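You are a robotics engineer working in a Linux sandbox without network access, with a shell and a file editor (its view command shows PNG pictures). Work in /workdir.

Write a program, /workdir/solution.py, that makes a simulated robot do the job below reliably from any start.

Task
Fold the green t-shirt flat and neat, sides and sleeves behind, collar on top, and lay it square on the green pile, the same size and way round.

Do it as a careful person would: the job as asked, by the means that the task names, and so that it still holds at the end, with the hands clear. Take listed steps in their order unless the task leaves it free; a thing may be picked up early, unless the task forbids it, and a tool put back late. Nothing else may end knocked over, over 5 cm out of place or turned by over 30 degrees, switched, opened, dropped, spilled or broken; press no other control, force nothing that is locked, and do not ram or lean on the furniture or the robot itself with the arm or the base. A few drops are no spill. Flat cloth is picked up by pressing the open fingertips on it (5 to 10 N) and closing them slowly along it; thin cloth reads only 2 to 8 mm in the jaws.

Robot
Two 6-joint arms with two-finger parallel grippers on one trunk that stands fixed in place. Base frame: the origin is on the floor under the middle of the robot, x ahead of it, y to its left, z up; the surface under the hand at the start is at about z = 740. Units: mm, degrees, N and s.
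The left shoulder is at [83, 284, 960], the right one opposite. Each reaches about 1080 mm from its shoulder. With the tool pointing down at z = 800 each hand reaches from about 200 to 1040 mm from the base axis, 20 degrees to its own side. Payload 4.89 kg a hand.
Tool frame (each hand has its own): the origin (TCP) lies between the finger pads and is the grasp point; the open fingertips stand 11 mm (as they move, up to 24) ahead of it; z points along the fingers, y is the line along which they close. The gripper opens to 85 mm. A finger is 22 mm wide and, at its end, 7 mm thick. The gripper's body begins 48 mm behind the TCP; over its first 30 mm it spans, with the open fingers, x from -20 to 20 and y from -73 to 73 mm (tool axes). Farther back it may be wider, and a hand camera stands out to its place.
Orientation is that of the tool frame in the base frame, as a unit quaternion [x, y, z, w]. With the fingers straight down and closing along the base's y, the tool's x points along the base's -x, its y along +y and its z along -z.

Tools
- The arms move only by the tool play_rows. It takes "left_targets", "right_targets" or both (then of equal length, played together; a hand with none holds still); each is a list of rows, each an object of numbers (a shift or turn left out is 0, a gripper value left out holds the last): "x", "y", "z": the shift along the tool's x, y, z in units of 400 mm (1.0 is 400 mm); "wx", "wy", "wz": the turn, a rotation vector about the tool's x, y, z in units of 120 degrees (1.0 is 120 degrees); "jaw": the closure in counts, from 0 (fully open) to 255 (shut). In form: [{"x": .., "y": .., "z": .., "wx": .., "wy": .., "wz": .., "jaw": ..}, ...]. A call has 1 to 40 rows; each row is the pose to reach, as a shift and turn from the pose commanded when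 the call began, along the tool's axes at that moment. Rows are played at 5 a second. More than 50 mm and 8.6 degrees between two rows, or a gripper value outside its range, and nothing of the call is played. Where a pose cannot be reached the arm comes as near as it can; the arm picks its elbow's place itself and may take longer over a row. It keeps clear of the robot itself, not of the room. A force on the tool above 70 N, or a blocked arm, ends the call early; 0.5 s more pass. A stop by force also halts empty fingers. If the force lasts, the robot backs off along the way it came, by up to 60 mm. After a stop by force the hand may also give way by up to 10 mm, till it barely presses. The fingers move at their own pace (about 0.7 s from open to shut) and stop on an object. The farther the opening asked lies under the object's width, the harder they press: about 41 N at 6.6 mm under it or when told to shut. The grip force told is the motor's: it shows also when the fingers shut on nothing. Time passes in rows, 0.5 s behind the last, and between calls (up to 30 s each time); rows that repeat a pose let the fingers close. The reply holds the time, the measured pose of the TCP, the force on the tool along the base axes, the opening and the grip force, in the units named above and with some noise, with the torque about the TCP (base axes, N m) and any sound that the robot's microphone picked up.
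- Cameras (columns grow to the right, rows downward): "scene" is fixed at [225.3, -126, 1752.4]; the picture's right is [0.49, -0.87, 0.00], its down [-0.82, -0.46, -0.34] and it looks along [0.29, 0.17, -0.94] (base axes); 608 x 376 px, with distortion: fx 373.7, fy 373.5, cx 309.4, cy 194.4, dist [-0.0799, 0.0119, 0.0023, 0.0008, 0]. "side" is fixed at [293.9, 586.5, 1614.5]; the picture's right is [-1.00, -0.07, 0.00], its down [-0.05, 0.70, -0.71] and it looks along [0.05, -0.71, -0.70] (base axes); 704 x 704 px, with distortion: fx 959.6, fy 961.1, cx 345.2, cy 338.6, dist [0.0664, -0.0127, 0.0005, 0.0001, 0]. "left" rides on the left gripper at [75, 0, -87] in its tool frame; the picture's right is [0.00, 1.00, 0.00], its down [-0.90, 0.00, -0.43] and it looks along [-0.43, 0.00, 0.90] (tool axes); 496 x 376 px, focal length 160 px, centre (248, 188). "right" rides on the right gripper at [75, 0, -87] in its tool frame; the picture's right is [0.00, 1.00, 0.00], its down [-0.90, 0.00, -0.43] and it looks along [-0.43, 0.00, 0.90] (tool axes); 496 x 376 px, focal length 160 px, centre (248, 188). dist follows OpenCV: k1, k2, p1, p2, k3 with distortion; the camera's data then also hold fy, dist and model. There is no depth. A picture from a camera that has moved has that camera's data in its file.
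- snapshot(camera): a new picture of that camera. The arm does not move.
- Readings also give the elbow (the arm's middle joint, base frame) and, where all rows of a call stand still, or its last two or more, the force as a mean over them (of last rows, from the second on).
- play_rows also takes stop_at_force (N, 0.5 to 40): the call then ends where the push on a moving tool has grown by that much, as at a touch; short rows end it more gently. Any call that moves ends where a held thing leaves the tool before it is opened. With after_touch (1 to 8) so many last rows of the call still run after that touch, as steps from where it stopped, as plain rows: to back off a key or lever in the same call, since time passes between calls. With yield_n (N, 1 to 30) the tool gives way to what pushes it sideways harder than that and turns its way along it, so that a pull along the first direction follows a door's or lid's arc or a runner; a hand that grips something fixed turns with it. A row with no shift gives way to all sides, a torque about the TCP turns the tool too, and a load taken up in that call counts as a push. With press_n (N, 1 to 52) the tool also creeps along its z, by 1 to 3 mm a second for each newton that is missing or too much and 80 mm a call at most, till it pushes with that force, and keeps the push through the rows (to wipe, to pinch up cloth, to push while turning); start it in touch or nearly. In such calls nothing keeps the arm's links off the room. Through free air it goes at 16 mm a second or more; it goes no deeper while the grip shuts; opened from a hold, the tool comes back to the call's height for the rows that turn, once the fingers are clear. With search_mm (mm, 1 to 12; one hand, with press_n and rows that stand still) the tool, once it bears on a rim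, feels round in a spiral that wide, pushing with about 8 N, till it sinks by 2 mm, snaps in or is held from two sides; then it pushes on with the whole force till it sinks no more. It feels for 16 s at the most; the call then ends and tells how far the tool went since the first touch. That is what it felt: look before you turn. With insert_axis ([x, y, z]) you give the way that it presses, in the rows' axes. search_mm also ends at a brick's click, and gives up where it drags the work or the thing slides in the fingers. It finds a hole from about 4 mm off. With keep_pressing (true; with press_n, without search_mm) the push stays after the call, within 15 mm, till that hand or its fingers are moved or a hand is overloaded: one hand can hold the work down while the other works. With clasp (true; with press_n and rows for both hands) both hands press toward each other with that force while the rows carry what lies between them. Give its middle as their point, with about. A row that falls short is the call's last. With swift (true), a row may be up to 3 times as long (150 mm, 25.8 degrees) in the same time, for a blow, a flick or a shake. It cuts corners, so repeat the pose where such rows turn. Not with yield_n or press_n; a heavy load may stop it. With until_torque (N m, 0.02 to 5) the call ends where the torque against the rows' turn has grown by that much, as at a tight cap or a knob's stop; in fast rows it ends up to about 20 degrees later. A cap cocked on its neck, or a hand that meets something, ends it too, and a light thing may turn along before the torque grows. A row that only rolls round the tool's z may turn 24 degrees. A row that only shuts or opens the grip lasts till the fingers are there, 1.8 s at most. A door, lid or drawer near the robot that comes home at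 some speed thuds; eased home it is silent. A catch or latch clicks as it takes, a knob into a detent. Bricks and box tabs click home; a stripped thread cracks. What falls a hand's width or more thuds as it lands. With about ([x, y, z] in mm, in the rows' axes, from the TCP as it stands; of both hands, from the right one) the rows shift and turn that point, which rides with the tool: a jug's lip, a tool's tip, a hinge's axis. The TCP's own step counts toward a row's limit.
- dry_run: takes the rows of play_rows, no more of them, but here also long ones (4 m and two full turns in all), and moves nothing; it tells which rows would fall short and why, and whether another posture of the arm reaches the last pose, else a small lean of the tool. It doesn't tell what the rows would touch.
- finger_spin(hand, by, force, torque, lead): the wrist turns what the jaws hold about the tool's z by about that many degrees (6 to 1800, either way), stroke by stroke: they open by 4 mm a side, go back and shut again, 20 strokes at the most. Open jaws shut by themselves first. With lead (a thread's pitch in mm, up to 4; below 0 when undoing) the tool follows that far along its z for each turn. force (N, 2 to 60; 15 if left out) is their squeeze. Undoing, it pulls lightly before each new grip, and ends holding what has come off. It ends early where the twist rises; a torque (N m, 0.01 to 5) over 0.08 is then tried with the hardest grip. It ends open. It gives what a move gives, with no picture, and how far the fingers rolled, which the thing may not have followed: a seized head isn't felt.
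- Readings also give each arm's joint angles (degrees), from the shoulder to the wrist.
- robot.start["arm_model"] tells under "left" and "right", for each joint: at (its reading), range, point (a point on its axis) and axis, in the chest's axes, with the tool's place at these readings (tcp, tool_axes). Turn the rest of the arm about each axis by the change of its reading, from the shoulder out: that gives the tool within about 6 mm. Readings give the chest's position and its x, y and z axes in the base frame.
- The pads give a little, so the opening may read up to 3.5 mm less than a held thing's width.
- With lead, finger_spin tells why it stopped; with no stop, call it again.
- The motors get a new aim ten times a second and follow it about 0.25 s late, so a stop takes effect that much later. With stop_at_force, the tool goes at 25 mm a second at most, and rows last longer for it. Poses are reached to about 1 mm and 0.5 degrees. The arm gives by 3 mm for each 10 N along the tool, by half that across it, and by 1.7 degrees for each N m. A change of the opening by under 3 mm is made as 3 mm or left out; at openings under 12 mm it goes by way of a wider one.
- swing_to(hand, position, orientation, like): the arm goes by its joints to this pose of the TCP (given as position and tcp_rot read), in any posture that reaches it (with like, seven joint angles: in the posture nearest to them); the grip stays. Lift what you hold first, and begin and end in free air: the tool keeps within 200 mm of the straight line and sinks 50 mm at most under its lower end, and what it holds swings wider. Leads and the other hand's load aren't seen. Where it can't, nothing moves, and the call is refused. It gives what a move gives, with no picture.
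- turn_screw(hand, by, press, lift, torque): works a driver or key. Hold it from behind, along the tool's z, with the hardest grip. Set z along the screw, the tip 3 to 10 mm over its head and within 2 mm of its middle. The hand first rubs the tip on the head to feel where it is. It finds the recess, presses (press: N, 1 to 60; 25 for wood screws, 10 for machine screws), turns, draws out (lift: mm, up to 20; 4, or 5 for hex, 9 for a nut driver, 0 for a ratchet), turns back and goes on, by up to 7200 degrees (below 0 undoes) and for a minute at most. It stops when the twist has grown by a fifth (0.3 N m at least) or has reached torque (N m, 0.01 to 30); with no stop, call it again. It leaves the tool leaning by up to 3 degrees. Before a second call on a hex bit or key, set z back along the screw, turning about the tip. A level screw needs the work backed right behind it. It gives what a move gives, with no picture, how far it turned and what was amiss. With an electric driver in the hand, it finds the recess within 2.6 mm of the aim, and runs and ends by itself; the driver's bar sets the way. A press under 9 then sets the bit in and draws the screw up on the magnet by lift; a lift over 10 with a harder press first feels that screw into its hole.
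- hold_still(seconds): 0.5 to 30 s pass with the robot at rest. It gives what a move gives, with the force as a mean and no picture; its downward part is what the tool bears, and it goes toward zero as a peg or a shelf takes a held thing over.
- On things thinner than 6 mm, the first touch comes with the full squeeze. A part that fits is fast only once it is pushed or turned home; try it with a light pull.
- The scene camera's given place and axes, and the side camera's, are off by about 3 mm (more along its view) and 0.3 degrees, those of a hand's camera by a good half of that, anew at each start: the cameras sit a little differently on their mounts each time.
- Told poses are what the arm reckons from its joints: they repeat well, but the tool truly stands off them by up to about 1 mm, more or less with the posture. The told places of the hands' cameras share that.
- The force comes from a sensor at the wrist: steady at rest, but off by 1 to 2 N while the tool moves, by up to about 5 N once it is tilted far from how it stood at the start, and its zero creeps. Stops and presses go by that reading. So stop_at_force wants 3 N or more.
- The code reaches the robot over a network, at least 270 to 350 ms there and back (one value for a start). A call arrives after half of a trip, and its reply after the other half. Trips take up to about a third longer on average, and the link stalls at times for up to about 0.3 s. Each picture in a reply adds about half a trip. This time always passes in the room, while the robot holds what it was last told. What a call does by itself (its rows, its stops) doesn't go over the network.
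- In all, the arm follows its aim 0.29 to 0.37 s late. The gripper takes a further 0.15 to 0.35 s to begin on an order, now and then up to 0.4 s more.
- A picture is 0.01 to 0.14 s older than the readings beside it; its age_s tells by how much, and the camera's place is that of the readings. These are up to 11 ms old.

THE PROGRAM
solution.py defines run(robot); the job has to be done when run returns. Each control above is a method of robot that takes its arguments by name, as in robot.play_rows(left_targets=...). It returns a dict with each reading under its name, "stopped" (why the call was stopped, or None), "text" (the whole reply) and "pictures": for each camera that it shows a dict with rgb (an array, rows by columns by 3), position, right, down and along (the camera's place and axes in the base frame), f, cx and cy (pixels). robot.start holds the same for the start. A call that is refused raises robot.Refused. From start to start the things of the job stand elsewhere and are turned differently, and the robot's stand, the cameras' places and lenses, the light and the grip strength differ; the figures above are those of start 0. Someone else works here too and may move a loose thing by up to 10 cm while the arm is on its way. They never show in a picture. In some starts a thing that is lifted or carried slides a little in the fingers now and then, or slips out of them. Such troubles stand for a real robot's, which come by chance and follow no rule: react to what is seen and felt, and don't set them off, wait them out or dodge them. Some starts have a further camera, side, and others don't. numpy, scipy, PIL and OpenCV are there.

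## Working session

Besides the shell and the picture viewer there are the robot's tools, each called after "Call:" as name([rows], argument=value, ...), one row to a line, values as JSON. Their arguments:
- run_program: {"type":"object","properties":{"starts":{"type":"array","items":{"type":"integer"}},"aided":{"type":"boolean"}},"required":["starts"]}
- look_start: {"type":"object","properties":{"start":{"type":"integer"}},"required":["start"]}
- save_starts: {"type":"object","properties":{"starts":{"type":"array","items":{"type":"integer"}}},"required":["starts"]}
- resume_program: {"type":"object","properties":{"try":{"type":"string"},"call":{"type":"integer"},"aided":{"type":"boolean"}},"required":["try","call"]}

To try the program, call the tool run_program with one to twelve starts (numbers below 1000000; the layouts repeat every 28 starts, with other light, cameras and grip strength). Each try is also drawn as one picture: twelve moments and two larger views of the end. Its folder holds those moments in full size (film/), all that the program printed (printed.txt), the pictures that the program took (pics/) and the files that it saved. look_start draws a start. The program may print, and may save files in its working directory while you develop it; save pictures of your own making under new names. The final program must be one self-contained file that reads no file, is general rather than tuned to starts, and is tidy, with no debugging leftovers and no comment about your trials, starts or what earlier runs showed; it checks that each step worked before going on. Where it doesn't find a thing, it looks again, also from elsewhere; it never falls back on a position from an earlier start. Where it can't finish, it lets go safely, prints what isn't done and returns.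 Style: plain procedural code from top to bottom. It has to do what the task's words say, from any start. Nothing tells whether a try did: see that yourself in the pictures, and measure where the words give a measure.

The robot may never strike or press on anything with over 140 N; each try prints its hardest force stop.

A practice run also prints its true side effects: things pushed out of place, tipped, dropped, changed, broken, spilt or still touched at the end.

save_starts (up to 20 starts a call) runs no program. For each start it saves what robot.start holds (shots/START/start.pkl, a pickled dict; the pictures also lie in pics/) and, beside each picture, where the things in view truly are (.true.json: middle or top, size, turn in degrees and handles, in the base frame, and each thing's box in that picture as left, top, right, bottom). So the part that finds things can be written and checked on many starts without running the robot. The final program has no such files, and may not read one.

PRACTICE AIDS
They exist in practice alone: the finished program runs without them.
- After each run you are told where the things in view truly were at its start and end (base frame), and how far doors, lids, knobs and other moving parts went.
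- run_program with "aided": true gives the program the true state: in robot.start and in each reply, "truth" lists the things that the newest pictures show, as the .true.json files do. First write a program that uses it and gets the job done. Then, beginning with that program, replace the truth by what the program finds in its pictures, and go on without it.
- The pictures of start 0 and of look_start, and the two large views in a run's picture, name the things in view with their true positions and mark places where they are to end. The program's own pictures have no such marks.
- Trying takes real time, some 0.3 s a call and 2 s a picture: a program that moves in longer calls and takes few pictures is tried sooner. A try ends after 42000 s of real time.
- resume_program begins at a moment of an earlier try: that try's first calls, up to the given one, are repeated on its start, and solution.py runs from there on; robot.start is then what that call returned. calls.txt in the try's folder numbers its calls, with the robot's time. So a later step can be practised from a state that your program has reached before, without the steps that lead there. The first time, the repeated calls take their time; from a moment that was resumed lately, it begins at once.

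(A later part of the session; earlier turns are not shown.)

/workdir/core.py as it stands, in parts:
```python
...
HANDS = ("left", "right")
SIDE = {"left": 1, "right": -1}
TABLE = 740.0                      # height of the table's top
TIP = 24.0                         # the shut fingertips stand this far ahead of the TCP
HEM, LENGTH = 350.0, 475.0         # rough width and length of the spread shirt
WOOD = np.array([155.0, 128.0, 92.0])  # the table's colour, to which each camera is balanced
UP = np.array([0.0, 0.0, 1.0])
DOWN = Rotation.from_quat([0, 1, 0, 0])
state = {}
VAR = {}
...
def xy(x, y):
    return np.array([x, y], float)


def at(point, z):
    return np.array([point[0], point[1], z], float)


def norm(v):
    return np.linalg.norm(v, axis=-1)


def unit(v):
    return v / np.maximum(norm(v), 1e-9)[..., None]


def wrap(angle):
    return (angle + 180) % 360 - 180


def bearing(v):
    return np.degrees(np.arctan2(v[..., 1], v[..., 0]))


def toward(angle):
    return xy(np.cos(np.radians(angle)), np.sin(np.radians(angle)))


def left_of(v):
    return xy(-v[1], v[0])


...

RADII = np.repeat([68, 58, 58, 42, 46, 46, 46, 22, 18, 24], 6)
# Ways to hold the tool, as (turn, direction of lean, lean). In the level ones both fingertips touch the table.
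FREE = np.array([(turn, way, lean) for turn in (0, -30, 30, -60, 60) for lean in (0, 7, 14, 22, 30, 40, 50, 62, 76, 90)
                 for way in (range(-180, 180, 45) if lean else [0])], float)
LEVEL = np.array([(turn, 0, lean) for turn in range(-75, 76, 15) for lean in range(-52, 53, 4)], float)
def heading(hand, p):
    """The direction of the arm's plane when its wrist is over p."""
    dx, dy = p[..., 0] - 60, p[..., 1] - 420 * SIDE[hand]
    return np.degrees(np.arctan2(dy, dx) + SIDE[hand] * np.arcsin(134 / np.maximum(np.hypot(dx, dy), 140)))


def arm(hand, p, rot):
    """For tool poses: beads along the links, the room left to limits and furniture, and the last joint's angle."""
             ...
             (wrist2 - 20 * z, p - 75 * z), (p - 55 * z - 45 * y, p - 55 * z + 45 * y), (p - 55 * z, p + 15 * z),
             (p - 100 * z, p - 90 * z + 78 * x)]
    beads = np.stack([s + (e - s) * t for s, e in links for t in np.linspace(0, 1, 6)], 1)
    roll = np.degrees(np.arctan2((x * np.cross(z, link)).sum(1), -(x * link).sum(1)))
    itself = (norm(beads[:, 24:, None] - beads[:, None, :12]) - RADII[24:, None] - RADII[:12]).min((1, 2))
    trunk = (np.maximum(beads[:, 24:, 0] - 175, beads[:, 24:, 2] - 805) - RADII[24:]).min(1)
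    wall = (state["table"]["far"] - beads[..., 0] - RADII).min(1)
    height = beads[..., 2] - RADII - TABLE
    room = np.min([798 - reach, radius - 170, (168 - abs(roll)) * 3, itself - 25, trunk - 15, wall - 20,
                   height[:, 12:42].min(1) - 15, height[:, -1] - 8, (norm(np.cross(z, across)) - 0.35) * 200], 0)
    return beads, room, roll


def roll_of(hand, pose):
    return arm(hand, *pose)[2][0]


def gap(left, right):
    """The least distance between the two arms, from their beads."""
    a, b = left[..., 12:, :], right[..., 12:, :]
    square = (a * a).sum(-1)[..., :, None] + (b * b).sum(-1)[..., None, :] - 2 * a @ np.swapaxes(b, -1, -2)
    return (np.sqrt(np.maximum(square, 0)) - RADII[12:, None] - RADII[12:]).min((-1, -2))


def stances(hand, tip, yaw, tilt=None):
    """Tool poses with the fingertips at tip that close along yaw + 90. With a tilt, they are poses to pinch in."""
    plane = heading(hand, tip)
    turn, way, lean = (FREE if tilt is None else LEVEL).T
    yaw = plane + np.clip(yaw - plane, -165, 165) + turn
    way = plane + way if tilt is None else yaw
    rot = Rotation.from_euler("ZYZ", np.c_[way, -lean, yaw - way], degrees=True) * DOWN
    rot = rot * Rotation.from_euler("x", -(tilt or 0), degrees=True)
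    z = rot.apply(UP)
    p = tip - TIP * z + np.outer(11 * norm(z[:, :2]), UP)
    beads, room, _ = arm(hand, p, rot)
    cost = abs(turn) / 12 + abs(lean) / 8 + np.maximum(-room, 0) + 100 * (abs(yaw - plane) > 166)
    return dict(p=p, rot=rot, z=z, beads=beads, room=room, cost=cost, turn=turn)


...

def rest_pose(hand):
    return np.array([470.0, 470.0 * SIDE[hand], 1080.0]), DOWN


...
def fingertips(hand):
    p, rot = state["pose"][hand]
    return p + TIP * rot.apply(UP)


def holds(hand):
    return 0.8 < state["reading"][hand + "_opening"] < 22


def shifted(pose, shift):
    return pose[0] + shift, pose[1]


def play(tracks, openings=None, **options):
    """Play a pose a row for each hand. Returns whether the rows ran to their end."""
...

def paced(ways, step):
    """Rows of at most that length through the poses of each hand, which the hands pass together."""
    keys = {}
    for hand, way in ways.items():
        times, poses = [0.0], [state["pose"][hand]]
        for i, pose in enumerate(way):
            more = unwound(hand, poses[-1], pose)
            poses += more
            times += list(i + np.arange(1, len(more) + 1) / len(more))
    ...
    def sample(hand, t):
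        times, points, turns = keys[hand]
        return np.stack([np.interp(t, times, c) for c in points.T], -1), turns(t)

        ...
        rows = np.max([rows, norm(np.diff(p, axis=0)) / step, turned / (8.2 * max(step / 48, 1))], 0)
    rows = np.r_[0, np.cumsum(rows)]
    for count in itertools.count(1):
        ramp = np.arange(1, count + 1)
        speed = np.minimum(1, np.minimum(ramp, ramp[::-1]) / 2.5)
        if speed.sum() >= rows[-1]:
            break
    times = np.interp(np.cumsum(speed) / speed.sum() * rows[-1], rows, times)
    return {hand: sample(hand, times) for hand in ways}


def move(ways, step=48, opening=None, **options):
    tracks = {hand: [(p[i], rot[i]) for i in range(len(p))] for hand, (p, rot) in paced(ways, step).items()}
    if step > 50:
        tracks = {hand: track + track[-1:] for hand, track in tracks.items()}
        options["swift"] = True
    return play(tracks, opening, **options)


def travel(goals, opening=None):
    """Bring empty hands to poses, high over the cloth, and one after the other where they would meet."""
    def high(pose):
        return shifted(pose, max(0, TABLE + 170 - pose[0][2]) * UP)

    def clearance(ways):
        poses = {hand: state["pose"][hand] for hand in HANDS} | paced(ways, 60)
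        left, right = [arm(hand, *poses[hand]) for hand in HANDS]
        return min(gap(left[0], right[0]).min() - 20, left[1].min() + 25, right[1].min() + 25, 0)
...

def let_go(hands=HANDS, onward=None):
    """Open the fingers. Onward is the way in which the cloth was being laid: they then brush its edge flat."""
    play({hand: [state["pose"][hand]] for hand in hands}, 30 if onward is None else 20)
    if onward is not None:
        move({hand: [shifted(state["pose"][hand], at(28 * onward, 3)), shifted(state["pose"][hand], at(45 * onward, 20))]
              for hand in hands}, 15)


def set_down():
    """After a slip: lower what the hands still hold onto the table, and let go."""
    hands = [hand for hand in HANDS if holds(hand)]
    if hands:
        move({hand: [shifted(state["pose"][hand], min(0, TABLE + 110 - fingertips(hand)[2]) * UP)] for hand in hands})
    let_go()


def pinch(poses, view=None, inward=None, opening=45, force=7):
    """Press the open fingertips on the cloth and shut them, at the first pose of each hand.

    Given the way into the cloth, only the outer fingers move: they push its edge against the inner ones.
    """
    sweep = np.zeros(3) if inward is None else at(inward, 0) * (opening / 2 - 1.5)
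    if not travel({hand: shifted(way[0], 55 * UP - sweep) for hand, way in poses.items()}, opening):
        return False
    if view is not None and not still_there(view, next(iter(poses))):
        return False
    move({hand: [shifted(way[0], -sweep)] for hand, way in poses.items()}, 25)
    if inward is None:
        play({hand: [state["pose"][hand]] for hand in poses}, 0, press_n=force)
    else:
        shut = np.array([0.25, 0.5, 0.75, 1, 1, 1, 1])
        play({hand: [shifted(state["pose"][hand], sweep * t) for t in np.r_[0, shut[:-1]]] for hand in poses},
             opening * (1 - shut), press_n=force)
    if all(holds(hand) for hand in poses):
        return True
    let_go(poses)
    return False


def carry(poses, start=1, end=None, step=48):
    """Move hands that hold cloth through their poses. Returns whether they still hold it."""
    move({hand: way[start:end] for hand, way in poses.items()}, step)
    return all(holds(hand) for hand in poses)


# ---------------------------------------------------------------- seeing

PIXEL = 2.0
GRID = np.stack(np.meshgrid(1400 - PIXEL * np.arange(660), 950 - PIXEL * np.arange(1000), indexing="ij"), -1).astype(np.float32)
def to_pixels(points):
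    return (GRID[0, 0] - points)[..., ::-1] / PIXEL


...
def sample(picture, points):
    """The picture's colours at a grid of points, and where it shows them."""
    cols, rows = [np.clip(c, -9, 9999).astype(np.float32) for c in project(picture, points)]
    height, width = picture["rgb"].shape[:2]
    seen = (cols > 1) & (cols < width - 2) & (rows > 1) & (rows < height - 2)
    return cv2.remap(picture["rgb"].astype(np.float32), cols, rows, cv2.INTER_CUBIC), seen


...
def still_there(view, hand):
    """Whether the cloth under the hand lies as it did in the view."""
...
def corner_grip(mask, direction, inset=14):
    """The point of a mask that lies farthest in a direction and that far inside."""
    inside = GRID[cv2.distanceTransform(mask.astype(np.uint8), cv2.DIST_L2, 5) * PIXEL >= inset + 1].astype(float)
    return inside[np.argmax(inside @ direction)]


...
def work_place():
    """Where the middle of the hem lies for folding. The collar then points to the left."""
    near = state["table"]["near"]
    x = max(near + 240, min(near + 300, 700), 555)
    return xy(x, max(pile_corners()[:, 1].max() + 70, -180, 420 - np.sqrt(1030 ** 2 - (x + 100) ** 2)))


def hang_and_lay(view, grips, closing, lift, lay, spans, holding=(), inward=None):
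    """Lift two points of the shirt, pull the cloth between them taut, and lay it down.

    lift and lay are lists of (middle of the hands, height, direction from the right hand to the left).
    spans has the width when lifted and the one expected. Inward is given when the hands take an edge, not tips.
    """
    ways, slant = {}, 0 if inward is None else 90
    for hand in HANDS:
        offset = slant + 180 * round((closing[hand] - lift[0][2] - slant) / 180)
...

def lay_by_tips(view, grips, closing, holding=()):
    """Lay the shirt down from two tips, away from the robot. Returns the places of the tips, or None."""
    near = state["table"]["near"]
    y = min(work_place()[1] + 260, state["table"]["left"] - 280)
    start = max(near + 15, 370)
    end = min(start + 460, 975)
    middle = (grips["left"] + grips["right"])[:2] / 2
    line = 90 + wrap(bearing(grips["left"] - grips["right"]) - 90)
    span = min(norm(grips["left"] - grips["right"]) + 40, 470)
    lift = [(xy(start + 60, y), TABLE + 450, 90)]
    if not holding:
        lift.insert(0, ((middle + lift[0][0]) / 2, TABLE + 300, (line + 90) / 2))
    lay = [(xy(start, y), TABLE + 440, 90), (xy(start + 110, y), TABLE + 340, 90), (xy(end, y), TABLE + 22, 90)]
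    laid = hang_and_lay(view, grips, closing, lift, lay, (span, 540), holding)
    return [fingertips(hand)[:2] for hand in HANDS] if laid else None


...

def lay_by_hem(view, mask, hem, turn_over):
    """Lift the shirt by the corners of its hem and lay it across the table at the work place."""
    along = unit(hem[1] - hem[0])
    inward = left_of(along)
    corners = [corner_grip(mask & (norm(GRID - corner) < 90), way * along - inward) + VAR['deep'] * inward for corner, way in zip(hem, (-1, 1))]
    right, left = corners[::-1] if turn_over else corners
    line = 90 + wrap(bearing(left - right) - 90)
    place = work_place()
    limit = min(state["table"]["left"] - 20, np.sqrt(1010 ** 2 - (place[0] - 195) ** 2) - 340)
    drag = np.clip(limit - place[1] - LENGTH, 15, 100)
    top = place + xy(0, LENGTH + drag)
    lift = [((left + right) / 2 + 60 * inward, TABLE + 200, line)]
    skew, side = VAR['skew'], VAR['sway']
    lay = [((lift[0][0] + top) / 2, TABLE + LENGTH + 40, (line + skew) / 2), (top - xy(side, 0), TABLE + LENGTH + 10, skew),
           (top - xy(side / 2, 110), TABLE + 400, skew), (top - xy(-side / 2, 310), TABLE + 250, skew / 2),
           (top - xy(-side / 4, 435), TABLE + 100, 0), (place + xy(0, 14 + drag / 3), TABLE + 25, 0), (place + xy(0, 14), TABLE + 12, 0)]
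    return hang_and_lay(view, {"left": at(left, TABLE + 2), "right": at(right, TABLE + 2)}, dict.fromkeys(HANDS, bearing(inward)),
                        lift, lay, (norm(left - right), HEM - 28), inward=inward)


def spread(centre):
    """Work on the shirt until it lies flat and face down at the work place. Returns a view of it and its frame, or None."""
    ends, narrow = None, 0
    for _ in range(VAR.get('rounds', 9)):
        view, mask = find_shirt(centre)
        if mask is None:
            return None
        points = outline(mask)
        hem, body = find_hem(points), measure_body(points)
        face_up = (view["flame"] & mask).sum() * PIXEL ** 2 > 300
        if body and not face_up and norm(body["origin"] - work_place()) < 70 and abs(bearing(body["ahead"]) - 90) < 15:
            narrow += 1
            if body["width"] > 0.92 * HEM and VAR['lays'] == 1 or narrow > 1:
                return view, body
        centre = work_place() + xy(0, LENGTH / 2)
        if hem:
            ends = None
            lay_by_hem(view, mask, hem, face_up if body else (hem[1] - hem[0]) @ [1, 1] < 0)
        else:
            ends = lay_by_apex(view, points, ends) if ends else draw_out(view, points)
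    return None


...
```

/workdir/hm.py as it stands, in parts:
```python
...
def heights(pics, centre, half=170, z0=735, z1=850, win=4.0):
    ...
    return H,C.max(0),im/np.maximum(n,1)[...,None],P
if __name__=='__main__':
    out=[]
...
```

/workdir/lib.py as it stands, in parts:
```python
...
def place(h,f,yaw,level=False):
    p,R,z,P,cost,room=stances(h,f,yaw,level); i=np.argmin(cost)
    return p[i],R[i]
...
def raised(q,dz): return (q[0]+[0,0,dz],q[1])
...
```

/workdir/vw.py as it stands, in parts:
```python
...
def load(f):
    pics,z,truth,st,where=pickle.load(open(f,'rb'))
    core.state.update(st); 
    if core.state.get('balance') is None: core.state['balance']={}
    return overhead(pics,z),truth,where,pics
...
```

```bash
cd /workdir; cp core.py core_008.py; python3 - <<'E'
s=open('core.py').read()
def rep(a,b,new):
    global s
    i=s.index(a); j=s.index(b,i); s=s[:i]+new+s[j:]
s=s.replace("RADII = np.repeat([68, 58, 58, 42, 46, 46, 46, 22, 18, 24], 6)","RADII = np.repeat([68, 76, 66, 46, 44, 44, 44, 24, 18, 24], 6)")
s=s.replace("(168 - abs(roll)) * 3, itself - 25,","(168 - abs(roll)) * 3, itself - 10,")
rep("def gap(","def stances(",'''def gap(left, right):
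    """The least distance between the two arms, from their beads."""
    a, b = left.astype(np.float32), right.astype(np.float32)
    square = (a * a).sum(-1)[..., :, None] + (b * b).sum(-1)[..., None, :] - 2 * a @ np.swapaxes(b, -1, -2)
    return ((np.sqrt(np.maximum(square, 0)) - RADII.astype(np.float32)).min(-1) - RADII).min(-1)


''')
rep("def stances(","def rest_pose(",'''def stances(hand, tip, yaw, level=False):
    """Tool poses with the fingertips at tip that close along about yaw + 90, and what each of them costs."""
    plane = heading(hand, tip)
    turn, way, lean = (LEVEL if level else FREE).T
    yaw = plane + np.clip(yaw - plane, -165, 165) + turn
    way = yaw if level else plane + way
    rot = Rotation.from_euler("ZYZ", np.c_[way, -lean, yaw - way], degrees=True) * DOWN
    z = rot.apply(UP)
    p = tip - TIP * z + np.outer(11 * norm(z[:, :2]), UP)
    beads, room, _ = arm(hand, p, rot)
    cost = abs(turn) / 12 + abs(lean) / 8 + np.maximum(-room, 0) + 100 * (abs(yaw - plane) > 166)
    best = np.argsort(cost + 4 * level)[:180]
    return dict(p=p[best], rot=rot[best], z=z[best], beads=beads[best], turn=turn[best],
                cost=cost[best] * (3 if level else 1))


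def cheapest_path(steps, other):
    """One stance for each step, changing smoothly and clear of the other arm's beads. Returns their numbers and the cost."""
    total, trail = 0, []
    for i, step in enumerate(steps):
        if i:
            last = steps[i - 1]
            both = total + 16 * (1 - step["z"] @ last["z"].T) + abs(step["turn"][:, None] - last["turn"]) / 20
            trail.append(both.argmin(1))
            total = both.min(1)
        total = total + step["cost"] + (np.maximum(28 - gap(step["beads"], other[i]), 0) / 2 if other else 0)
    picks = [total.argmin()]
    for back in trail[::-1]:
        picks.append(back[picks[-1]])
    return picks[::-1], total.min()


def plan(ways, holding=()):
    """Tool poses for ways of (fingertip point, closing direction). A way begins with a pinch unless the hand is holding.

    Returns for each hand the poses that lead to each point of its way, and the least room that the arms have there.
    """
    lengths = np.max([norm(np.diff([w[0] for w in way], axis=0)) for way in ways.values()], 0)
    counts = np.r_[1, np.maximum(np.ceil(lengths / 90), 1)].astype(int)
    times = np.cumsum(np.repeat(1 / counts, counts)) - 1
    choices = []
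    for hand, way in ways.items():
        dense = np.stack([np.interp(times, range(len(way)), c) for c in np.array([[*p, a - 90] for p, a in way]).T], -1)
        points, yaws = dense[:, :3], dense[:, 3]
        rolls = yaws - heading(hand, points)
        halves = sorted(range(-5, 6), key=lambda k: abs(rolls + 180 * k).max())[:2]
        if hand in holding:
            halves = [round((roll_of(hand, state["pose"][hand]) - rolls[0]) / 180)]
        choices.append([])
        for k in halves:
            first = stances(hand, points[0], yaws[0] + 180 * k, hand not in holding)
            turn = 0 if hand in holding else first["turn"][0]
            twist = abs(rolls + 180 * k + turn)
            if not choices[-1] or twist.max() < 195:
                steps = [stances(hand, p, a + 180 * k + turn) for p, a in zip(points[1:], yaws[1:])]
                choices[-1].append(([dict(first, turn=first["turn"] - turn)] + steps, np.maximum(twist - 165, 0).sum() / 8 + twist.mean() / 100))
    best = None
    for combination in itertools.product(*choices):
        steps, picks, costs, other = {hand: c[0] for hand, c in zip(ways, combination)}, {}, {}, None
        for hand in list(ways) * len(ways):
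            picks[hand], costs[hand] = cheapest_path(steps[hand], other)
            other = [step["beads"][i] for step, i in zip(steps[hand], picks[hand])]
        total = sum(costs.values()) + sum(c[1] for c in combination)
        if best is None or total < best[0]:
            best = total, {hand: [(step["p"][i], step["rot"][i]) for step, i in zip(steps[hand], picks[hand])] for hand in ways}
    ends = np.cumsum(counts)
    return {hand: [poses[end - count:end] for count, end in zip(counts, ends)] for hand, poses in best[1].items()}, clearance(best[1])


def clearance(ways):
    """The least room that the arms have along their poses, to each other and to their limits. Below 0 they get stuck."""
    arms = [arm(hand, np.array([q[0] for q in way]), Rotation.concatenate([q[1] for q in way])) for hand, way in ways.items()]
    room = min(a[1].min() for a in arms) + 18
    return min(room, gap(arms[0][0], arms[1][0]).min() - 8) if len(arms) == 2 else room


''')
rep("def paced(","def move(",open('core.py').read()[open('core.py').read().index("def paced("):open('core.py').read().index("def move(")].replace(
 '''    return {hand: sample(hand, times) for hand in ways}''','''    return {hand: list(zip(*sample(hand, times))) for hand in ways}'''))
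s=s.replace('''    tracks = {hand: [(p[i], rot[i]) for i in range(len(p))] for hand, (p, rot) in paced(ways, step).items()}
''','''    tracks = paced(ways, step)
''')
rep("def travel(","def let_go(",'''def raised(hand, pose, rise):
    """The pose that much higher, and as much nearer to the shoulder as the arm then needs."""
    back = at(-toward(heading(hand, pose[0])), 0)
    places = pose[0] + rise * UP + np.outer(np.linspace(0, 0.8 * rise, 9), back)
    room = arm(hand, places, Rotation.concatenate([pose[1]] * len(places)))[1]
    return places[np.argmax(np.minimum(room, 0))], pose[1]


def travel(goals, opening=None):
    """Bring empty hands to poses, high over the cloth, and one after the other where they would meet."""
    def high(hand, pose):
        return raised(hand, pose, max(0, TABLE + 170 - pose[0][2]))

    for attempt in range(3):
        stay = {hand: high(hand, state["pose"][hand]) for hand in HANDS}
        ends = {hand: goals.get(hand, state["pose"][hand]) for hand in HANDS}
        over, rest = {hand: high(hand, ends[hand]) for hand in HANDS}, {hand: rest_pose(hand) for hand in HANDS}
        routes = [[]]
        for lead in HANDS:
            routes += [[stay | {lead: over[lead]}], [rest | {lead: over[lead]}]]
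        routes.append([rest])
        for first, lead in itertools.product(HANDS, HANDS):
            routes += [[stay | {first: rest[first]}, rest, rest | {lead: over[lead]}]]
        best = None
        for route in routes[5 * (attempt > 0):]:
            ways = {hand: [poses[hand] for poses in [stay, *route, over, ends]] for hand in HANDS}
            score = min(clearance({hand: track[2:] or track for hand, track in paced(ways, 60).items()}), 14)
            if best is None or score > best[0] + 3:
                best = score, ways
            if score == 14:
                break
        if move(best[1], 80 if attempt == 0 else 40, opening):
            return True
    return False


''')
rep("def set_down(","# ---------------------------------------------------------------- seeing",'''def set_down():
    """After a slip: lower what the hands still hold onto the table, away from the pile, and let go."""
    if any(map(holds, HANDS)):
        hands = [hand for hand in HANDS if holds(hand) or norm(fingertips("left") - fingertips("right")) < 450]
        tips = np.array([fingertips(hand) for hand in hands])
        aside = at((0, max(0, work_place()[1] + 120 - tips[:, 1].min())), 0)
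        down = min(0, TABLE + 110 - tips[:, 2].min()) * UP
        move({hand: [shifted(state["pose"][hand], shift) for shift in (aside, aside + down)] for hand in hands})
    let_go()


def pinch(poses, view=None, inward=None, opening=45, force=7):
    """Press the open fingertips on the cloth and shut them, at the first pose of each hand.

    Given the way into the cloth, only the outer fingers move: they push its edge against the inner ones.
    """
    starts, sweeps = {}, {}
    for hand, way in poses.items():
        across = way[0][0][1].apply([0, 1, 0])
        sweeps[hand] = across * (0 if inward is None else np.sign(across[:2] @ inward) * (opening / 2 - 1.5))
        starts[hand] = shifted(way[0][0], -sweeps[hand])
    if not travel({hand: raised(hand, starts[hand], 55) for hand in poses}, opening):
        return False
    if view is not None and not still_there(view, next(iter(poses))):
        return False
    move({hand: [starts[hand]] for hand in poses}, 25)
    if inward is None:
        play({hand: [state["pose"][hand]] for hand in poses}, 0, press_n=force)
    else:
        shut = np.array([0.25, 0.5, 0.75, 1, 1, 1, 1])
        play({hand: [shifted(state["pose"][hand], sweeps[hand] * t) for t in np.r_[0, shut[:-1]]] for hand in poses},
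             opening * (1 - shut), press_n=force)
    if all(holds(hand) for hand in poses):
        return True
    let_go(poses)
    return False


def carry(poses, start=1, end=None, step=48):
    """Move hands that hold cloth through their poses. Returns whether they got there and still hold it."""
    ways = {hand: sum(way[start:end], []) for hand, way in poses.items()}
    for pace in (step, 20):
        if move(ways, pace):
            break
        off = sum(norm([q[0] for q in way] - state["pose"][hand][0]) for hand, way in ways.items())
        ways = {hand: way[min(np.argmin(off) + 1, len(way) - 1):] for hand, way in ways.items()}
    return all(holds(hand) and norm(state["pose"][hand][0] - way[-1][0]) < 45 for hand, way in ways.items())


''')
open('core.py','w').write(s)
E
cat > lay.py <<'E'
import json,glob,pickle,time,numpy as np,core
from core import *
NEAR={0:188,1:182,2:290,3:346,4:336,5:530,6:588,7:288,8:192,9:244,11:394,15:244,23:338,13:536,12:490}
TAB={}
for f in sorted(glob.glob('/workdir/runs/00[78]_start*/v06.pkl')):
    TAB[int(f.split('start')[1].split('/')[0])]=pickle.load(open(f,'rb'))[3]['table']
def setup(k):
    t=json.load(open(glob.glob(f'/workdir/shots/{k}/pics/*scene.true.json')[0]))['things']
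    p=[x for x in t if x['name'].startswith('folded')][0]; heap=np.array(t[0]['centre'][:2])
    near=NEAR.get(k,max(185,heap[0]-215))
    state['table']=TAB.get(k) or dict(near=near,far=near+700,left=heap[1]+600,right=heap[1]-800)
    state['pile']=dict(centre=np.array(p['centre'][:2]),ahead=toward(p['yaw']+90),length=227,width=205,top=781)
    return heap
def report(poses):
    poses={h:sum(w,[]) for h,w in poses.items()}
    L,R=[[arm(h,*q) for q in poses[h]] for h in HANDS]
    lean=lambda h:max(int(np.degrees(np.arccos(np.clip(-q[1].apply(UP)[2],-1,1)))) for q in poses[h])
    return 'roomL',min(int(a[1][0]) for a in L),'roomR',min(int(a[1][0]) for a in R),'gap',min(int(gap(a[0],b[0])[0]) for a,b in zip(L,R)),'lean',lean('left'),lean('right')
if __name__=='__main__':
    for k in range(28):
        heap=setup(k); place=work_place(); print(k,{a:int(b) for a,b in state['table'].items()},'heap',heap.round(),'pile',state['pile']['centre'].round(),round(bearing(state['pile']['ahead'])),'place',place.round())
E
python3 lay.py
```

```text
0 {'near': 188, 'far': 902, 'left': 652, 'right': -756} heap [404.  13.] pile [ 486. -365.] -24 place [ 555. -155.]
1 {'near': 190, 'far': 908, 'left': 548, 'right': -856} heap [366. -85.] pile [ 428. -357.] 15 place [ 555. -159.]
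2 {'near': 288, 'far': 1008, 'left': 648, 'right': -756} heap [557.  42.] pile [ 616. -265.] -15 place [588. -67.]
3 {'near': 338, 'far': 1058, 'left': 502, 'right': -902} heap [592. -86.] pile [ 620. -555.] 11 place [ 638. -180.]
4 {'near': 342, 'far': 1060, 'left': 648, 'right': -758} heap [555. -35.] pile [ 586. -389.] 8 place [ 642. -180.]
5 {'near': 538, 'far': 1258, 'left': 598, 'right': -804} heap [705.  26.] pile [ 734. -291.] 1 place [ 778. -117.]
6 {'near': 586, 'far': 1310, 'left': 750, 'right': -648} heap [801. 141.] pile [ 906. -247.] -5 place [826. -31.]
7 {'near': 286, 'far': 1004, 'left': 650, 'right': -756} heap [526.   5.] pile [ 583. -383.] -17 place [ 586. -180.]
8 {'near': 190, 'far': 908, 'left': 748, 'right': -654} heap [461.  93.] pile [ 483. -262.] -23 place [555. -53.]
9 {'near': 242, 'far': 958, 'left': 596, 'right': -802} heap [474. -42.] pile [ 457. -395.] -3 place [ 555. -180.]
10 {'near': 338, 'far': 1058, 'left': 598, 'right': -804} heap [631. -44.] pile [ 659. -412.] 28 place [ 638. -180.]
11 {'near': 392, 'far': 1114, 'left': 698, 'right': -700} heap [597.  30.] pile [ 648. -232.] -15 place [692. -34.]
12 {'near': 492, 'far': 1204, 'left': 746, 'right': -654} heap [747. 117.] pile [ 698. -286.] -19 place [732. -82.]
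13 {'near': 538, 'far': 1254, 'left': 598, 'right': -806} heap [720.  30.] pile [ 777. -309.] -17 place [ 778. -108.]
14 {'near': 338, 'far': 1058, 'left': 798, 'right': -602} heap [590. 167.] pile [ 641. -230.] 18 place [638. -27.]
15 {'near': 238, 'far': 960, 'left': 800, 'right': -604} heap [472. 232.] pile [ 500. -120.] 15 place [555.  78.]
16 {'near': 242, 'far': 958, 'left': 646, 'right': -752} heap [406. -13.] pile [ 565. -277.] 31 place [555. -61.]
17 {'near': 192, 'far': 906, 'left': 546, 'right': -856} heap [443. -71.] pile [ 416. -391.] 22 place [ 555. -180.]
18 {'near': 236, 'far': 958, 'left': 704, 'right': -700} heap [427.  59.] pile [ 485. -265.] 8 place [555. -78.]
19 {'near': 240, 'far': 958, 'left': 598, 'right': -806} heap [517.  11.] pile [ 433. -369.] 18 place [ 555. -166.]
20 {'near': 438, 'far': 1158, 'left': 600, 'right': -806} heap [667.  26.] pile [ 644. -474.] 25 place [ 700. -180.]
21 {'near': 238, 'far': 960, 'left': 600, 'right': -804} heap [451. -32.] pile [ 457. -385.] -8 place [ 555. -180.]
22 {'near': 342, 'far': 1054, 'left': 598, 'right': -798} heap [507.  17.] pile [ 603. -454.] -21 place [ 642. -180.]
23 {'near': 340, 'far': 1060, 'left': 400, 'right': -1004} heap [ 535. -173.] pile [ 582. -604.] 19 place [ 640. -180.]
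24 {'near': 331, 'far': 1031, 'left': 641, 'right': -759} heap [546.  41.] pile [ 540. -440.] 17 place [ 631. -180.]
25 {'near': 466, 'far': 1166, 'left': 686, 'right': -714} heap [681.  86.] pile [ 759. -379.] 6 place [ 706. -180.]
26 {'near': 191, 'far': 891, 'left': 585, 'right': -815} heap [406. -15.] pile [ 523. -392.] 6 place [ 555. -180.]
27 {'near': 391, 'far': 1091, 'left': 492, 'right': -908} heap [ 606. -108.] pile [ 641. -443.] -6 place [ 691. -180.]
```

```bash
cd /workdir; python3 - <<'E'
s=open('core.py').read()
def rep(a,b,new):
    global s
    i=s.index(a); j=s.index(b,i); s=s[:i]+new+s[j:]
rep("def hang_and_lay(","def lay_by_tips(",'''def hang_and_lay(view, grips, closing, lift, lays, spans, holding=(), inward=None):
    """Lift two points of the shirt, pull the cloth between them taut, and lay it down.

    lift and each of lays are lists of (middle of the hands, height, direction from the right hand to the left); the first
    of lays that the arms can follow is taken. spans has the width when lifted and the one expected. Inward is given when
    the hands take an edge, not tips.
    """
    slant, best = 0 if inward is None else 90, None
    for lay in lays:
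        ways = {}
        for hand in HANDS:
            offset = slant + 180 * round((closing[hand] - lift[0][2] - slant) / 180)
            ways[hand] = [(grips[hand], closing[hand])]
            for keys, span in zip((lift, lay), spans):
                ways[hand] += [(at(middle + SIDE[hand] * toward(line) * span / 2, z), line + offset) for middle, z, line in keys]
        poses, room = plan(ways, holding)
        if best is None or room > best[0]:
            best = room, poses, lay
        if room > 8:
            break
    _, poses, lay = best
    if not (pinch({hand: poses[hand] for hand in HANDS if hand not in holding}, view, inward) and carry(poses, 1, 1 + len(lift), 60)):
        set_down()
        return False
    outward = at(toward(lift[-1][2]), 0)
    move({hand: [shifted(state["pose"][hand], SIDE[hand] * outward * (spans[1] - spans[0] + 90) / 2)] for hand in HANDS}, 10, stop_at_force=3)
    more = (norm(fingertips("left") - fingertips("right")) - 12 - spans[1]) / 2
    poses = {hand: [[shifted(pose, SIDE[hand] * more * at(toward(key[2]), 0)) for pose in leg] for leg, key in zip(poses[hand][-len(lay):], lay)]
             for hand in HANDS}
    if not (all(map(holds, HANDS)) and carry(poses, 0, step=44)):
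        set_down()
        return False
    let_go()
    return True


''')
s=s.replace("laid = hang_and_lay(view, grips, closing, lift, lay, (span, 540), holding)","laid = hang_and_lay(view, grips, closing, lift, [lay], (span, 540), holding)")
rep("def lay_by_hem(","def spread(",'''def lay_by_hem(view, mask, hem, turn_over):
    """Lift the shirt by the corners of its hem and lay it across the table at the work place."""
    along = unit(hem[1] - hem[0])
    inward = left_of(along)
    corners = [corner_grip(mask & (norm(GRID - corner) < 90), way * along - inward) + BITE * inward for corner, way in zip(hem, (-1, 1))]
    right, left = corners[::-1] if turn_over else corners
    line = 90 + wrap(bearing(left - right) - 90)
    place = work_place()
    limit = min(state["table"]["left"] - 20, np.sqrt(1010 ** 2 - (place[0] - 195) ** 2) - 340)
    drag = np.clip(limit - place[1] - LENGTH, 15, 100)
    top = place + xy(0, LENGTH + drag)
    lift = [((left + right) / 2 + 60 * inward, TABLE + 200, line)]
    lays = [[((lift[0][0] + top) / 2, TABLE + LENGTH + 40, (line + skew) / 2), (top, TABLE + LENGTH + 10, skew),
             (top - xy(0, 110), TABLE + 400, skew), (top - xy(0, 310), TABLE + 250, skew / 2), (top - xy(0, 435), TABLE + 100, 0),
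             (place + xy(0, 14 + drag / 3), TABLE + 25, 0), (place + xy(0, 14), TABLE + 12, 0)] for skew in VAR['skews']]
    return hang_and_lay(view, {"left": at(left, TABLE + 2), "right": at(right, TABLE + 2)}, dict.fromkeys(HANDS, bearing(inward)),
                        lift, lays, (norm(left - right), HEM - 28), inward=inward)


''')
s=s.replace('''WOOD = np.array''','''BITE = 7.0                         # an edge is pinched this much deeper than a tip
WOOD = np.array''').replace("VAR['deep']","BITE")
open('core.py','w').write(s)
E
cat > p1.py <<'E'
from lay import *
import sys
res=[]
def fake(poses,*a,**k):
    res.append(poses); raise StopIteration
core.pinch=fake
_plan=core.plan
def pl(w,h=()):
    t=time.time(); r=_plan(w,h); print('   room %.0f'%r[1],*report(r[0]),'%.1fs'%(time.time()-t)); return r
core.plan=pl
for k in map(int,sys.argv[1:]):
    setup(k); place=work_place(); near=state['table']['near']; VAR['skews']=(0,12,24,36); print(k,place.round())
    y=min(place[1]+260,state['table']['left']-280); end=min(max(near+15,370)+460,975)
    hem=(xy(end-310,y+15),xy(end-170,y-290)); a=unit(hem[1]-hem[0]); m=np.zeros((660,1000),np.uint8)
    cv2.fillConvexPoly(m,to_pixels(np.array([hem[0],hem[1],hem[1]+left_of(a)*200,hem[0]+left_of(a)*200])).astype(np.int32),1)
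    try: lay_by_hem(None,m>0,hem,(hem[1]-hem[0])@[1,1]<0)
    except StopIteration: pass
E
python3 p1.py 0 2 3 5 6 8 11 12 14 15 16 20 23
```

```text
0 [ 555. -155.]
   room 18 roomL 28 roomR 0 gap 26 lean 0 39 1.6s
2 [588. -67.]
   room 9 roomL 15 roomR 0 gap 17 lean 6 76 1.0s
3 [ 638. -180.]
   room 16 roomL 4 roomR 0 gap 23 lean 13 50 1.5s
5 [ 778. -117.]
   room 18 roomL 1 roomR 0 gap 29 lean 39 76 1.4s
6 [826. -31.]
   room 3 roomL 1 roomR -15 gap 26 lean 49 76 1.2s
   room 18 roomL 0 roomR 3 gap 31 lean 39 76 1.3s
8 [555. -53.]
   room 19 roomL 30 roomR 0 gap 28 lean 6 76 0.8s
11 [692. -34.]
   room 3 roomL 0 roomR -15 gap 27 lean 39 90 0.8s
   room 17 roomL 0 roomR 0 gap 26 lean 29 90 1.2s
12 [732. -82.]
   room 18 roomL 2 roomR 1 gap 25 lean 29 89 1.0s
14 [638. -27.]
   room -71 roomL 0 roomR 0 gap -63 lean 6 89 0.7s
   room -4 roomL 0 roomR -22 gap 30 lean 13 76 1.3s
   room 20 roomL 4 roomR 1 gap 27 lean 13 76 1.6s
15 [555.  78.]
   room -56 roomL 21 roomR -73 gap 29 lean 6 76 0.9s
   room -26 roomL 23 roomR -43 gap 24 lean 6 76 0.8s
   room 1 roomL 22 roomR -17 gap 20 lean 6 76 1.6s
   room 18 roomL 27 roomR 0 gap 40 lean 6 76 1.4s
16 [555. -61.]
   room 19 roomL 31 roomR 1 gap 28 lean 6 76 0.9s
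20 [ 700. -180.]
   room 18 roomL 0 roomR 0 gap 26 lean 22 50 1.5s
23 [ 640. -180.]
   room 18 roomL 6 roomR 0 gap 31 lean 13 39 1.7s
```

```bash
cd /workdir; python3 - <<'E'
import pickle,json
for k in (14,18,22):
    import glob
    f=sorted(glob.glob(f'runs/008_start{k}/v*.pkl'))
    for g in f[-5:]:
        t=pickle.load(open(g,'rb'))[2]
        s=[x for x in t if x['name']=='green t-shirt']
        print(g,s and {k:v for k,v in s[0].items() if k not in('box','own_corners')})
print([x for x in t if x['name']!='green t-shirt'])
E
ls runs/008_start18/film runs/008_start18/pics | head -60
```

```text
runs/008_start14/v09.pkl {'name': 'green t-shirt', 'centre': [637.0, 209.0, 746.0], 'corners': [[802.0, -43.0, 743.0], [816.0, 357.0, 758.0], [440.0, 355.0, 748.0], [469.0, -40.0, 757.0]], 'top_z': 779.0, 'lies_open': 0.86, 'neck': [650.0, 432.0, 743.0]}
runs/008_start14/v10.pkl {'name': 'green t-shirt', 'centre': [620.0, 209.0, 748.0], 'corners': [[729.0, -50.0, 748.0], [748.0, 399.0, 748.0], [440.0, 355.0, 748.0], [474.0, -43.0, 756.0]], 'top_z': 788.0, 'lies_open': 0.71, 'neck': [651.0, 430.0, 745.0]}
runs/008_start14/v11.pkl {'name': 'green t-shirt', 'centre': [641.0, 208.0, 749.0], 'corners': [[755.0, 392.0, 748.0], [553.0, 412.0, 745.0], [537.0, -53.0, 742.0], [727.0, -51.0, 748.0]], 'top_z': 788.0, 'lies_open': 0.55, 'neck': [650.0, 430.0, 744.0]}
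runs/008_start14/v12.pkl {'name': 'green t-shirt', 'centre': [647.0, 303.0, 753.0], 'corners': [[740.0, 425.0, 765.0], [566.0, 447.0, 753.0], [537.0, 199.0, 756.0], [745.0, 202.0, 766.0]], 'top_z': 785.0, 'lies_open': 0.28, 'neck': [652.0, 424.0, 742.0]}
runs/008_start14/v13.pkl {'name': 'green t-shirt', 'centre': [639.0, -236.0, 792.0], 'corners': [[763.0, -337.0, 753.0], [700.0, -99.0, 798.0], [512.0, -166.0, 795.0], [572.0, -365.0, 802.0]], 'top_z': 825.0, 'lies_open': 0.32, 'neck': [768.0, -204.0, 773.0]}
runs/008_start18/v09.pkl {'name': 'green t-shirt', 'centre': [558.0, 172.0, 744.0], 'corners': [[715.0, -84.0, 752.0], [779.0, 316.0, 748.0], [315.0, 301.0, 747.0], [385.0, -79.0, 753.0]], 'top_z': 766.0, 'lies_open': 0.91, 'neck': [571.0, 389.0, 742.0]}
runs/008_start18/v10.pkl {'name': 'green t-shirt', 'centre': [536.0, 172.0, 745.0], 'corners': [[653.0, -66.0, 752.0], [676.0, 372.0, 747.0], [315.0, 301.0, 747.0], [386.0, -82.0, 749.0]], 'top_z': 768.0, 'lies_open': 0.74, 'neck': [574.0, 387.0, 742.0]}
runs/008_start18/v11.pkl {'name': 'green t-shirt', 'centre': [559.0, 170.0, 747.0], 'corners': [[677.0, 371.0, 747.0], [467.0, 372.0, 750.0], [438.0, -83.0, 742.0], [635.0, -88.0, 746.0]], 'top_z': 770.0, 'lies_open': 0.55, 'neck': [574.0, 387.0, 742.0]}
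runs/008_start18/v12.pkl {'name': 'green t-shirt', 'centre': [568.0, 265.0, 752.0], 'corners': [[677.0, 373.0, 760.0], [469.0, 390.0, 756.0], [454.0, 168.0, 764.0], [666.0, 155.0, 762.0]], 'top_z': 782.0, 'lies_open': 0.28, 'neck': [575.0, 383.0, 742.0]}
runs/008_start18/v13.pkl {'name': 'green t-shirt', 'centre': [483.0, -269.0, 792.0], 'corners': [[594.0, -381.0, 777.0], [588.0, -147.0, 785.0], [364.0, -172.0, 792.0], [390.0, -386.0, 804.0]], 'top_z': 814.0, 'lies_open': 0.32, 'neck': [608.0, -259.0, 779.0]}
runs/008_start22/v11.pkl {'name': 'green t-shirt', 'centre': [651.0, 75.0, 744.0], 'corners': [[851.0, 220.0, 747.0], [471.0, 238.0, 745.0], [466.0, -175.0, 751.0], [804.0, -179.0, 742.0]], 'top_z': 763.0, 'lies_open': 0.89, 'neck': [674.0, 289.0, 742.0]}
runs/008_start22/v12.pkl {'name': 'green t-shirt', 'centre': [632.0, 77.0, 746.0], 'corners': [[774.0, 273.0, 746.0], [471.0, 238.0, 745.0], [466.0, -175.0, 751.0], [719.0, -178.0, 742.0]], 'top_z': 769.0, 'lies_open': 0.73, 'neck': [673.0, 290.0, 742.0]}
runs/008_start22/v13.pkl {'name': 'green t-shirt', 'centre': [652.0, 75.0, 748.0], 'corners': [[780.0, 261.0, 747.0], [580.0, 284.0, 749.0], [522.0, -175.0, 753.0], [712.0, -180.0, 744.0]], 'top_z': 778.0, 'lies_open': 0.54, 'neck': [667.0, 290.0, 742.0]}
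runs/008_start22/v14.pkl {'name': 'green t-shirt', 'centre': [665.0, 171.0, 752.0], 'corners': [[779.0, 255.0, 746.0], [593.0, 320.0, 752.0], [550.0, 78.0, 750.0], [753.0, 55.0, 751.0]], 'top_z': 782.0, 'lies_open': 0.28, 'neck': [666.0, 284.0, 742.0]}
runs/008_start22/v15.pkl {'name': 'green t-shirt', 'centre': [603.0, -458.0, 795.0], 'corners': [[739.0, -396.0, 796.0], [544.0, -321.0, 805.0], [471.0, -513.0, 800.0], [672.0, -601.0, 783.0]], 'top_z': 819.0, 'lies_open': 0.3, 'neck': [712.0, -509.0, 780.0]}
[{'name': 'folded green t-shirt', 'centre': [603.0, -454.0, 771.0], 'size': [215.0, 244.0, 21.0], 'yaw': -111.0, 'tilt': 0, 'foot_top_z': [761.0, 781.0]}, {'name': 'folded green t-shirt', 'centre': [599.0, -458.0, 750.0], 'size': [215.0, 244.0, 21.0], 'yaw': -114.0, 'tilt': 0, 'foot_top_z': [738.0, 762.0]}]
runs/008_start18/film:
00_0s.png
01_19s.png
02_34s.png
03_53s.png
04_71s.png
05_82s.png
06_93s.png
07_104s.png
08_125s.png
09_154s.png
10_171s.png
11_193s.png

runs/008_start18/pics:
000_left.json
000_left.png
000_right.json
000_right.png
000_scene.json
000_scene.png
000_side.json
000_side.png
002_left.json
002_left.png
003_right.json
003_right.png
006_left.json
006_left.png
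007_right.json
007_right.png
009_right.json
009_right.png
012_right.json
012_right.png
015_left.json
015_left.png
016_right.json
016_right.png
020_left.json
020_left.png
028_right.json
028_right.png
040_left.json
040_left.png
042_right.json
042_right.png
045_left.json
045_left.png
054_scene.json
054_scene.png
059_left.json
059_left.png
061_right.json
061_right.png
064_left.json
064_left.png
072_left.json
072_left.png
073_right.json
```

```bash
cd /workdir; cat > h1.py <<'E'
import sys,glob
from vw import *
from hm import heights
out=[]
for f in sys.argv[2:]:
    view,truth,where,pics=load('runs/'+f+'.pkl'); t=[x for x in truth if x['name']=='green t-shirt'][0]
    c=np.array(t['centre'][:2]); base=781 if t['centre'][2]>775 else 740
    H,C,im,P=heights(pics,c,170,base-45 if base>760 else 735,base+70)
    col=cv2.applyColorMap(np.clip((H-base)*5,0,255).astype(np.uint8),cv2.COLORMAP_JET)
    a=cv2.resize(np.clip(im*1.4,0,255).astype(np.uint8)[...,::-1],None,fx=2,fy=2,interpolation=cv2.INTER_CUBIC); b=cv2.resize(col,None,fx=2,fy=2)
    m=norm(P-c)<100
    cv2.putText(a,f+' top %d'%(t['top_z']-base),(3,12),0,.4,(0,255,255),1); cv2.putText(b,'med %d max %d'%(np.median(H[m])-base,np.percentile(H[m],99)-base),(3,12),0,.4,(255,255,255),1)
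    out.append(np.vstack([a,b]))
cv2.imwrite('pics/%s.png'%sys.argv[1],np.hstack(out))
E
python3 h1.py h1 008_start18/v12 008_start18/v13 008_start14/v13 008_start22/v14 008_start22/v15
```

```text
(no output)
```

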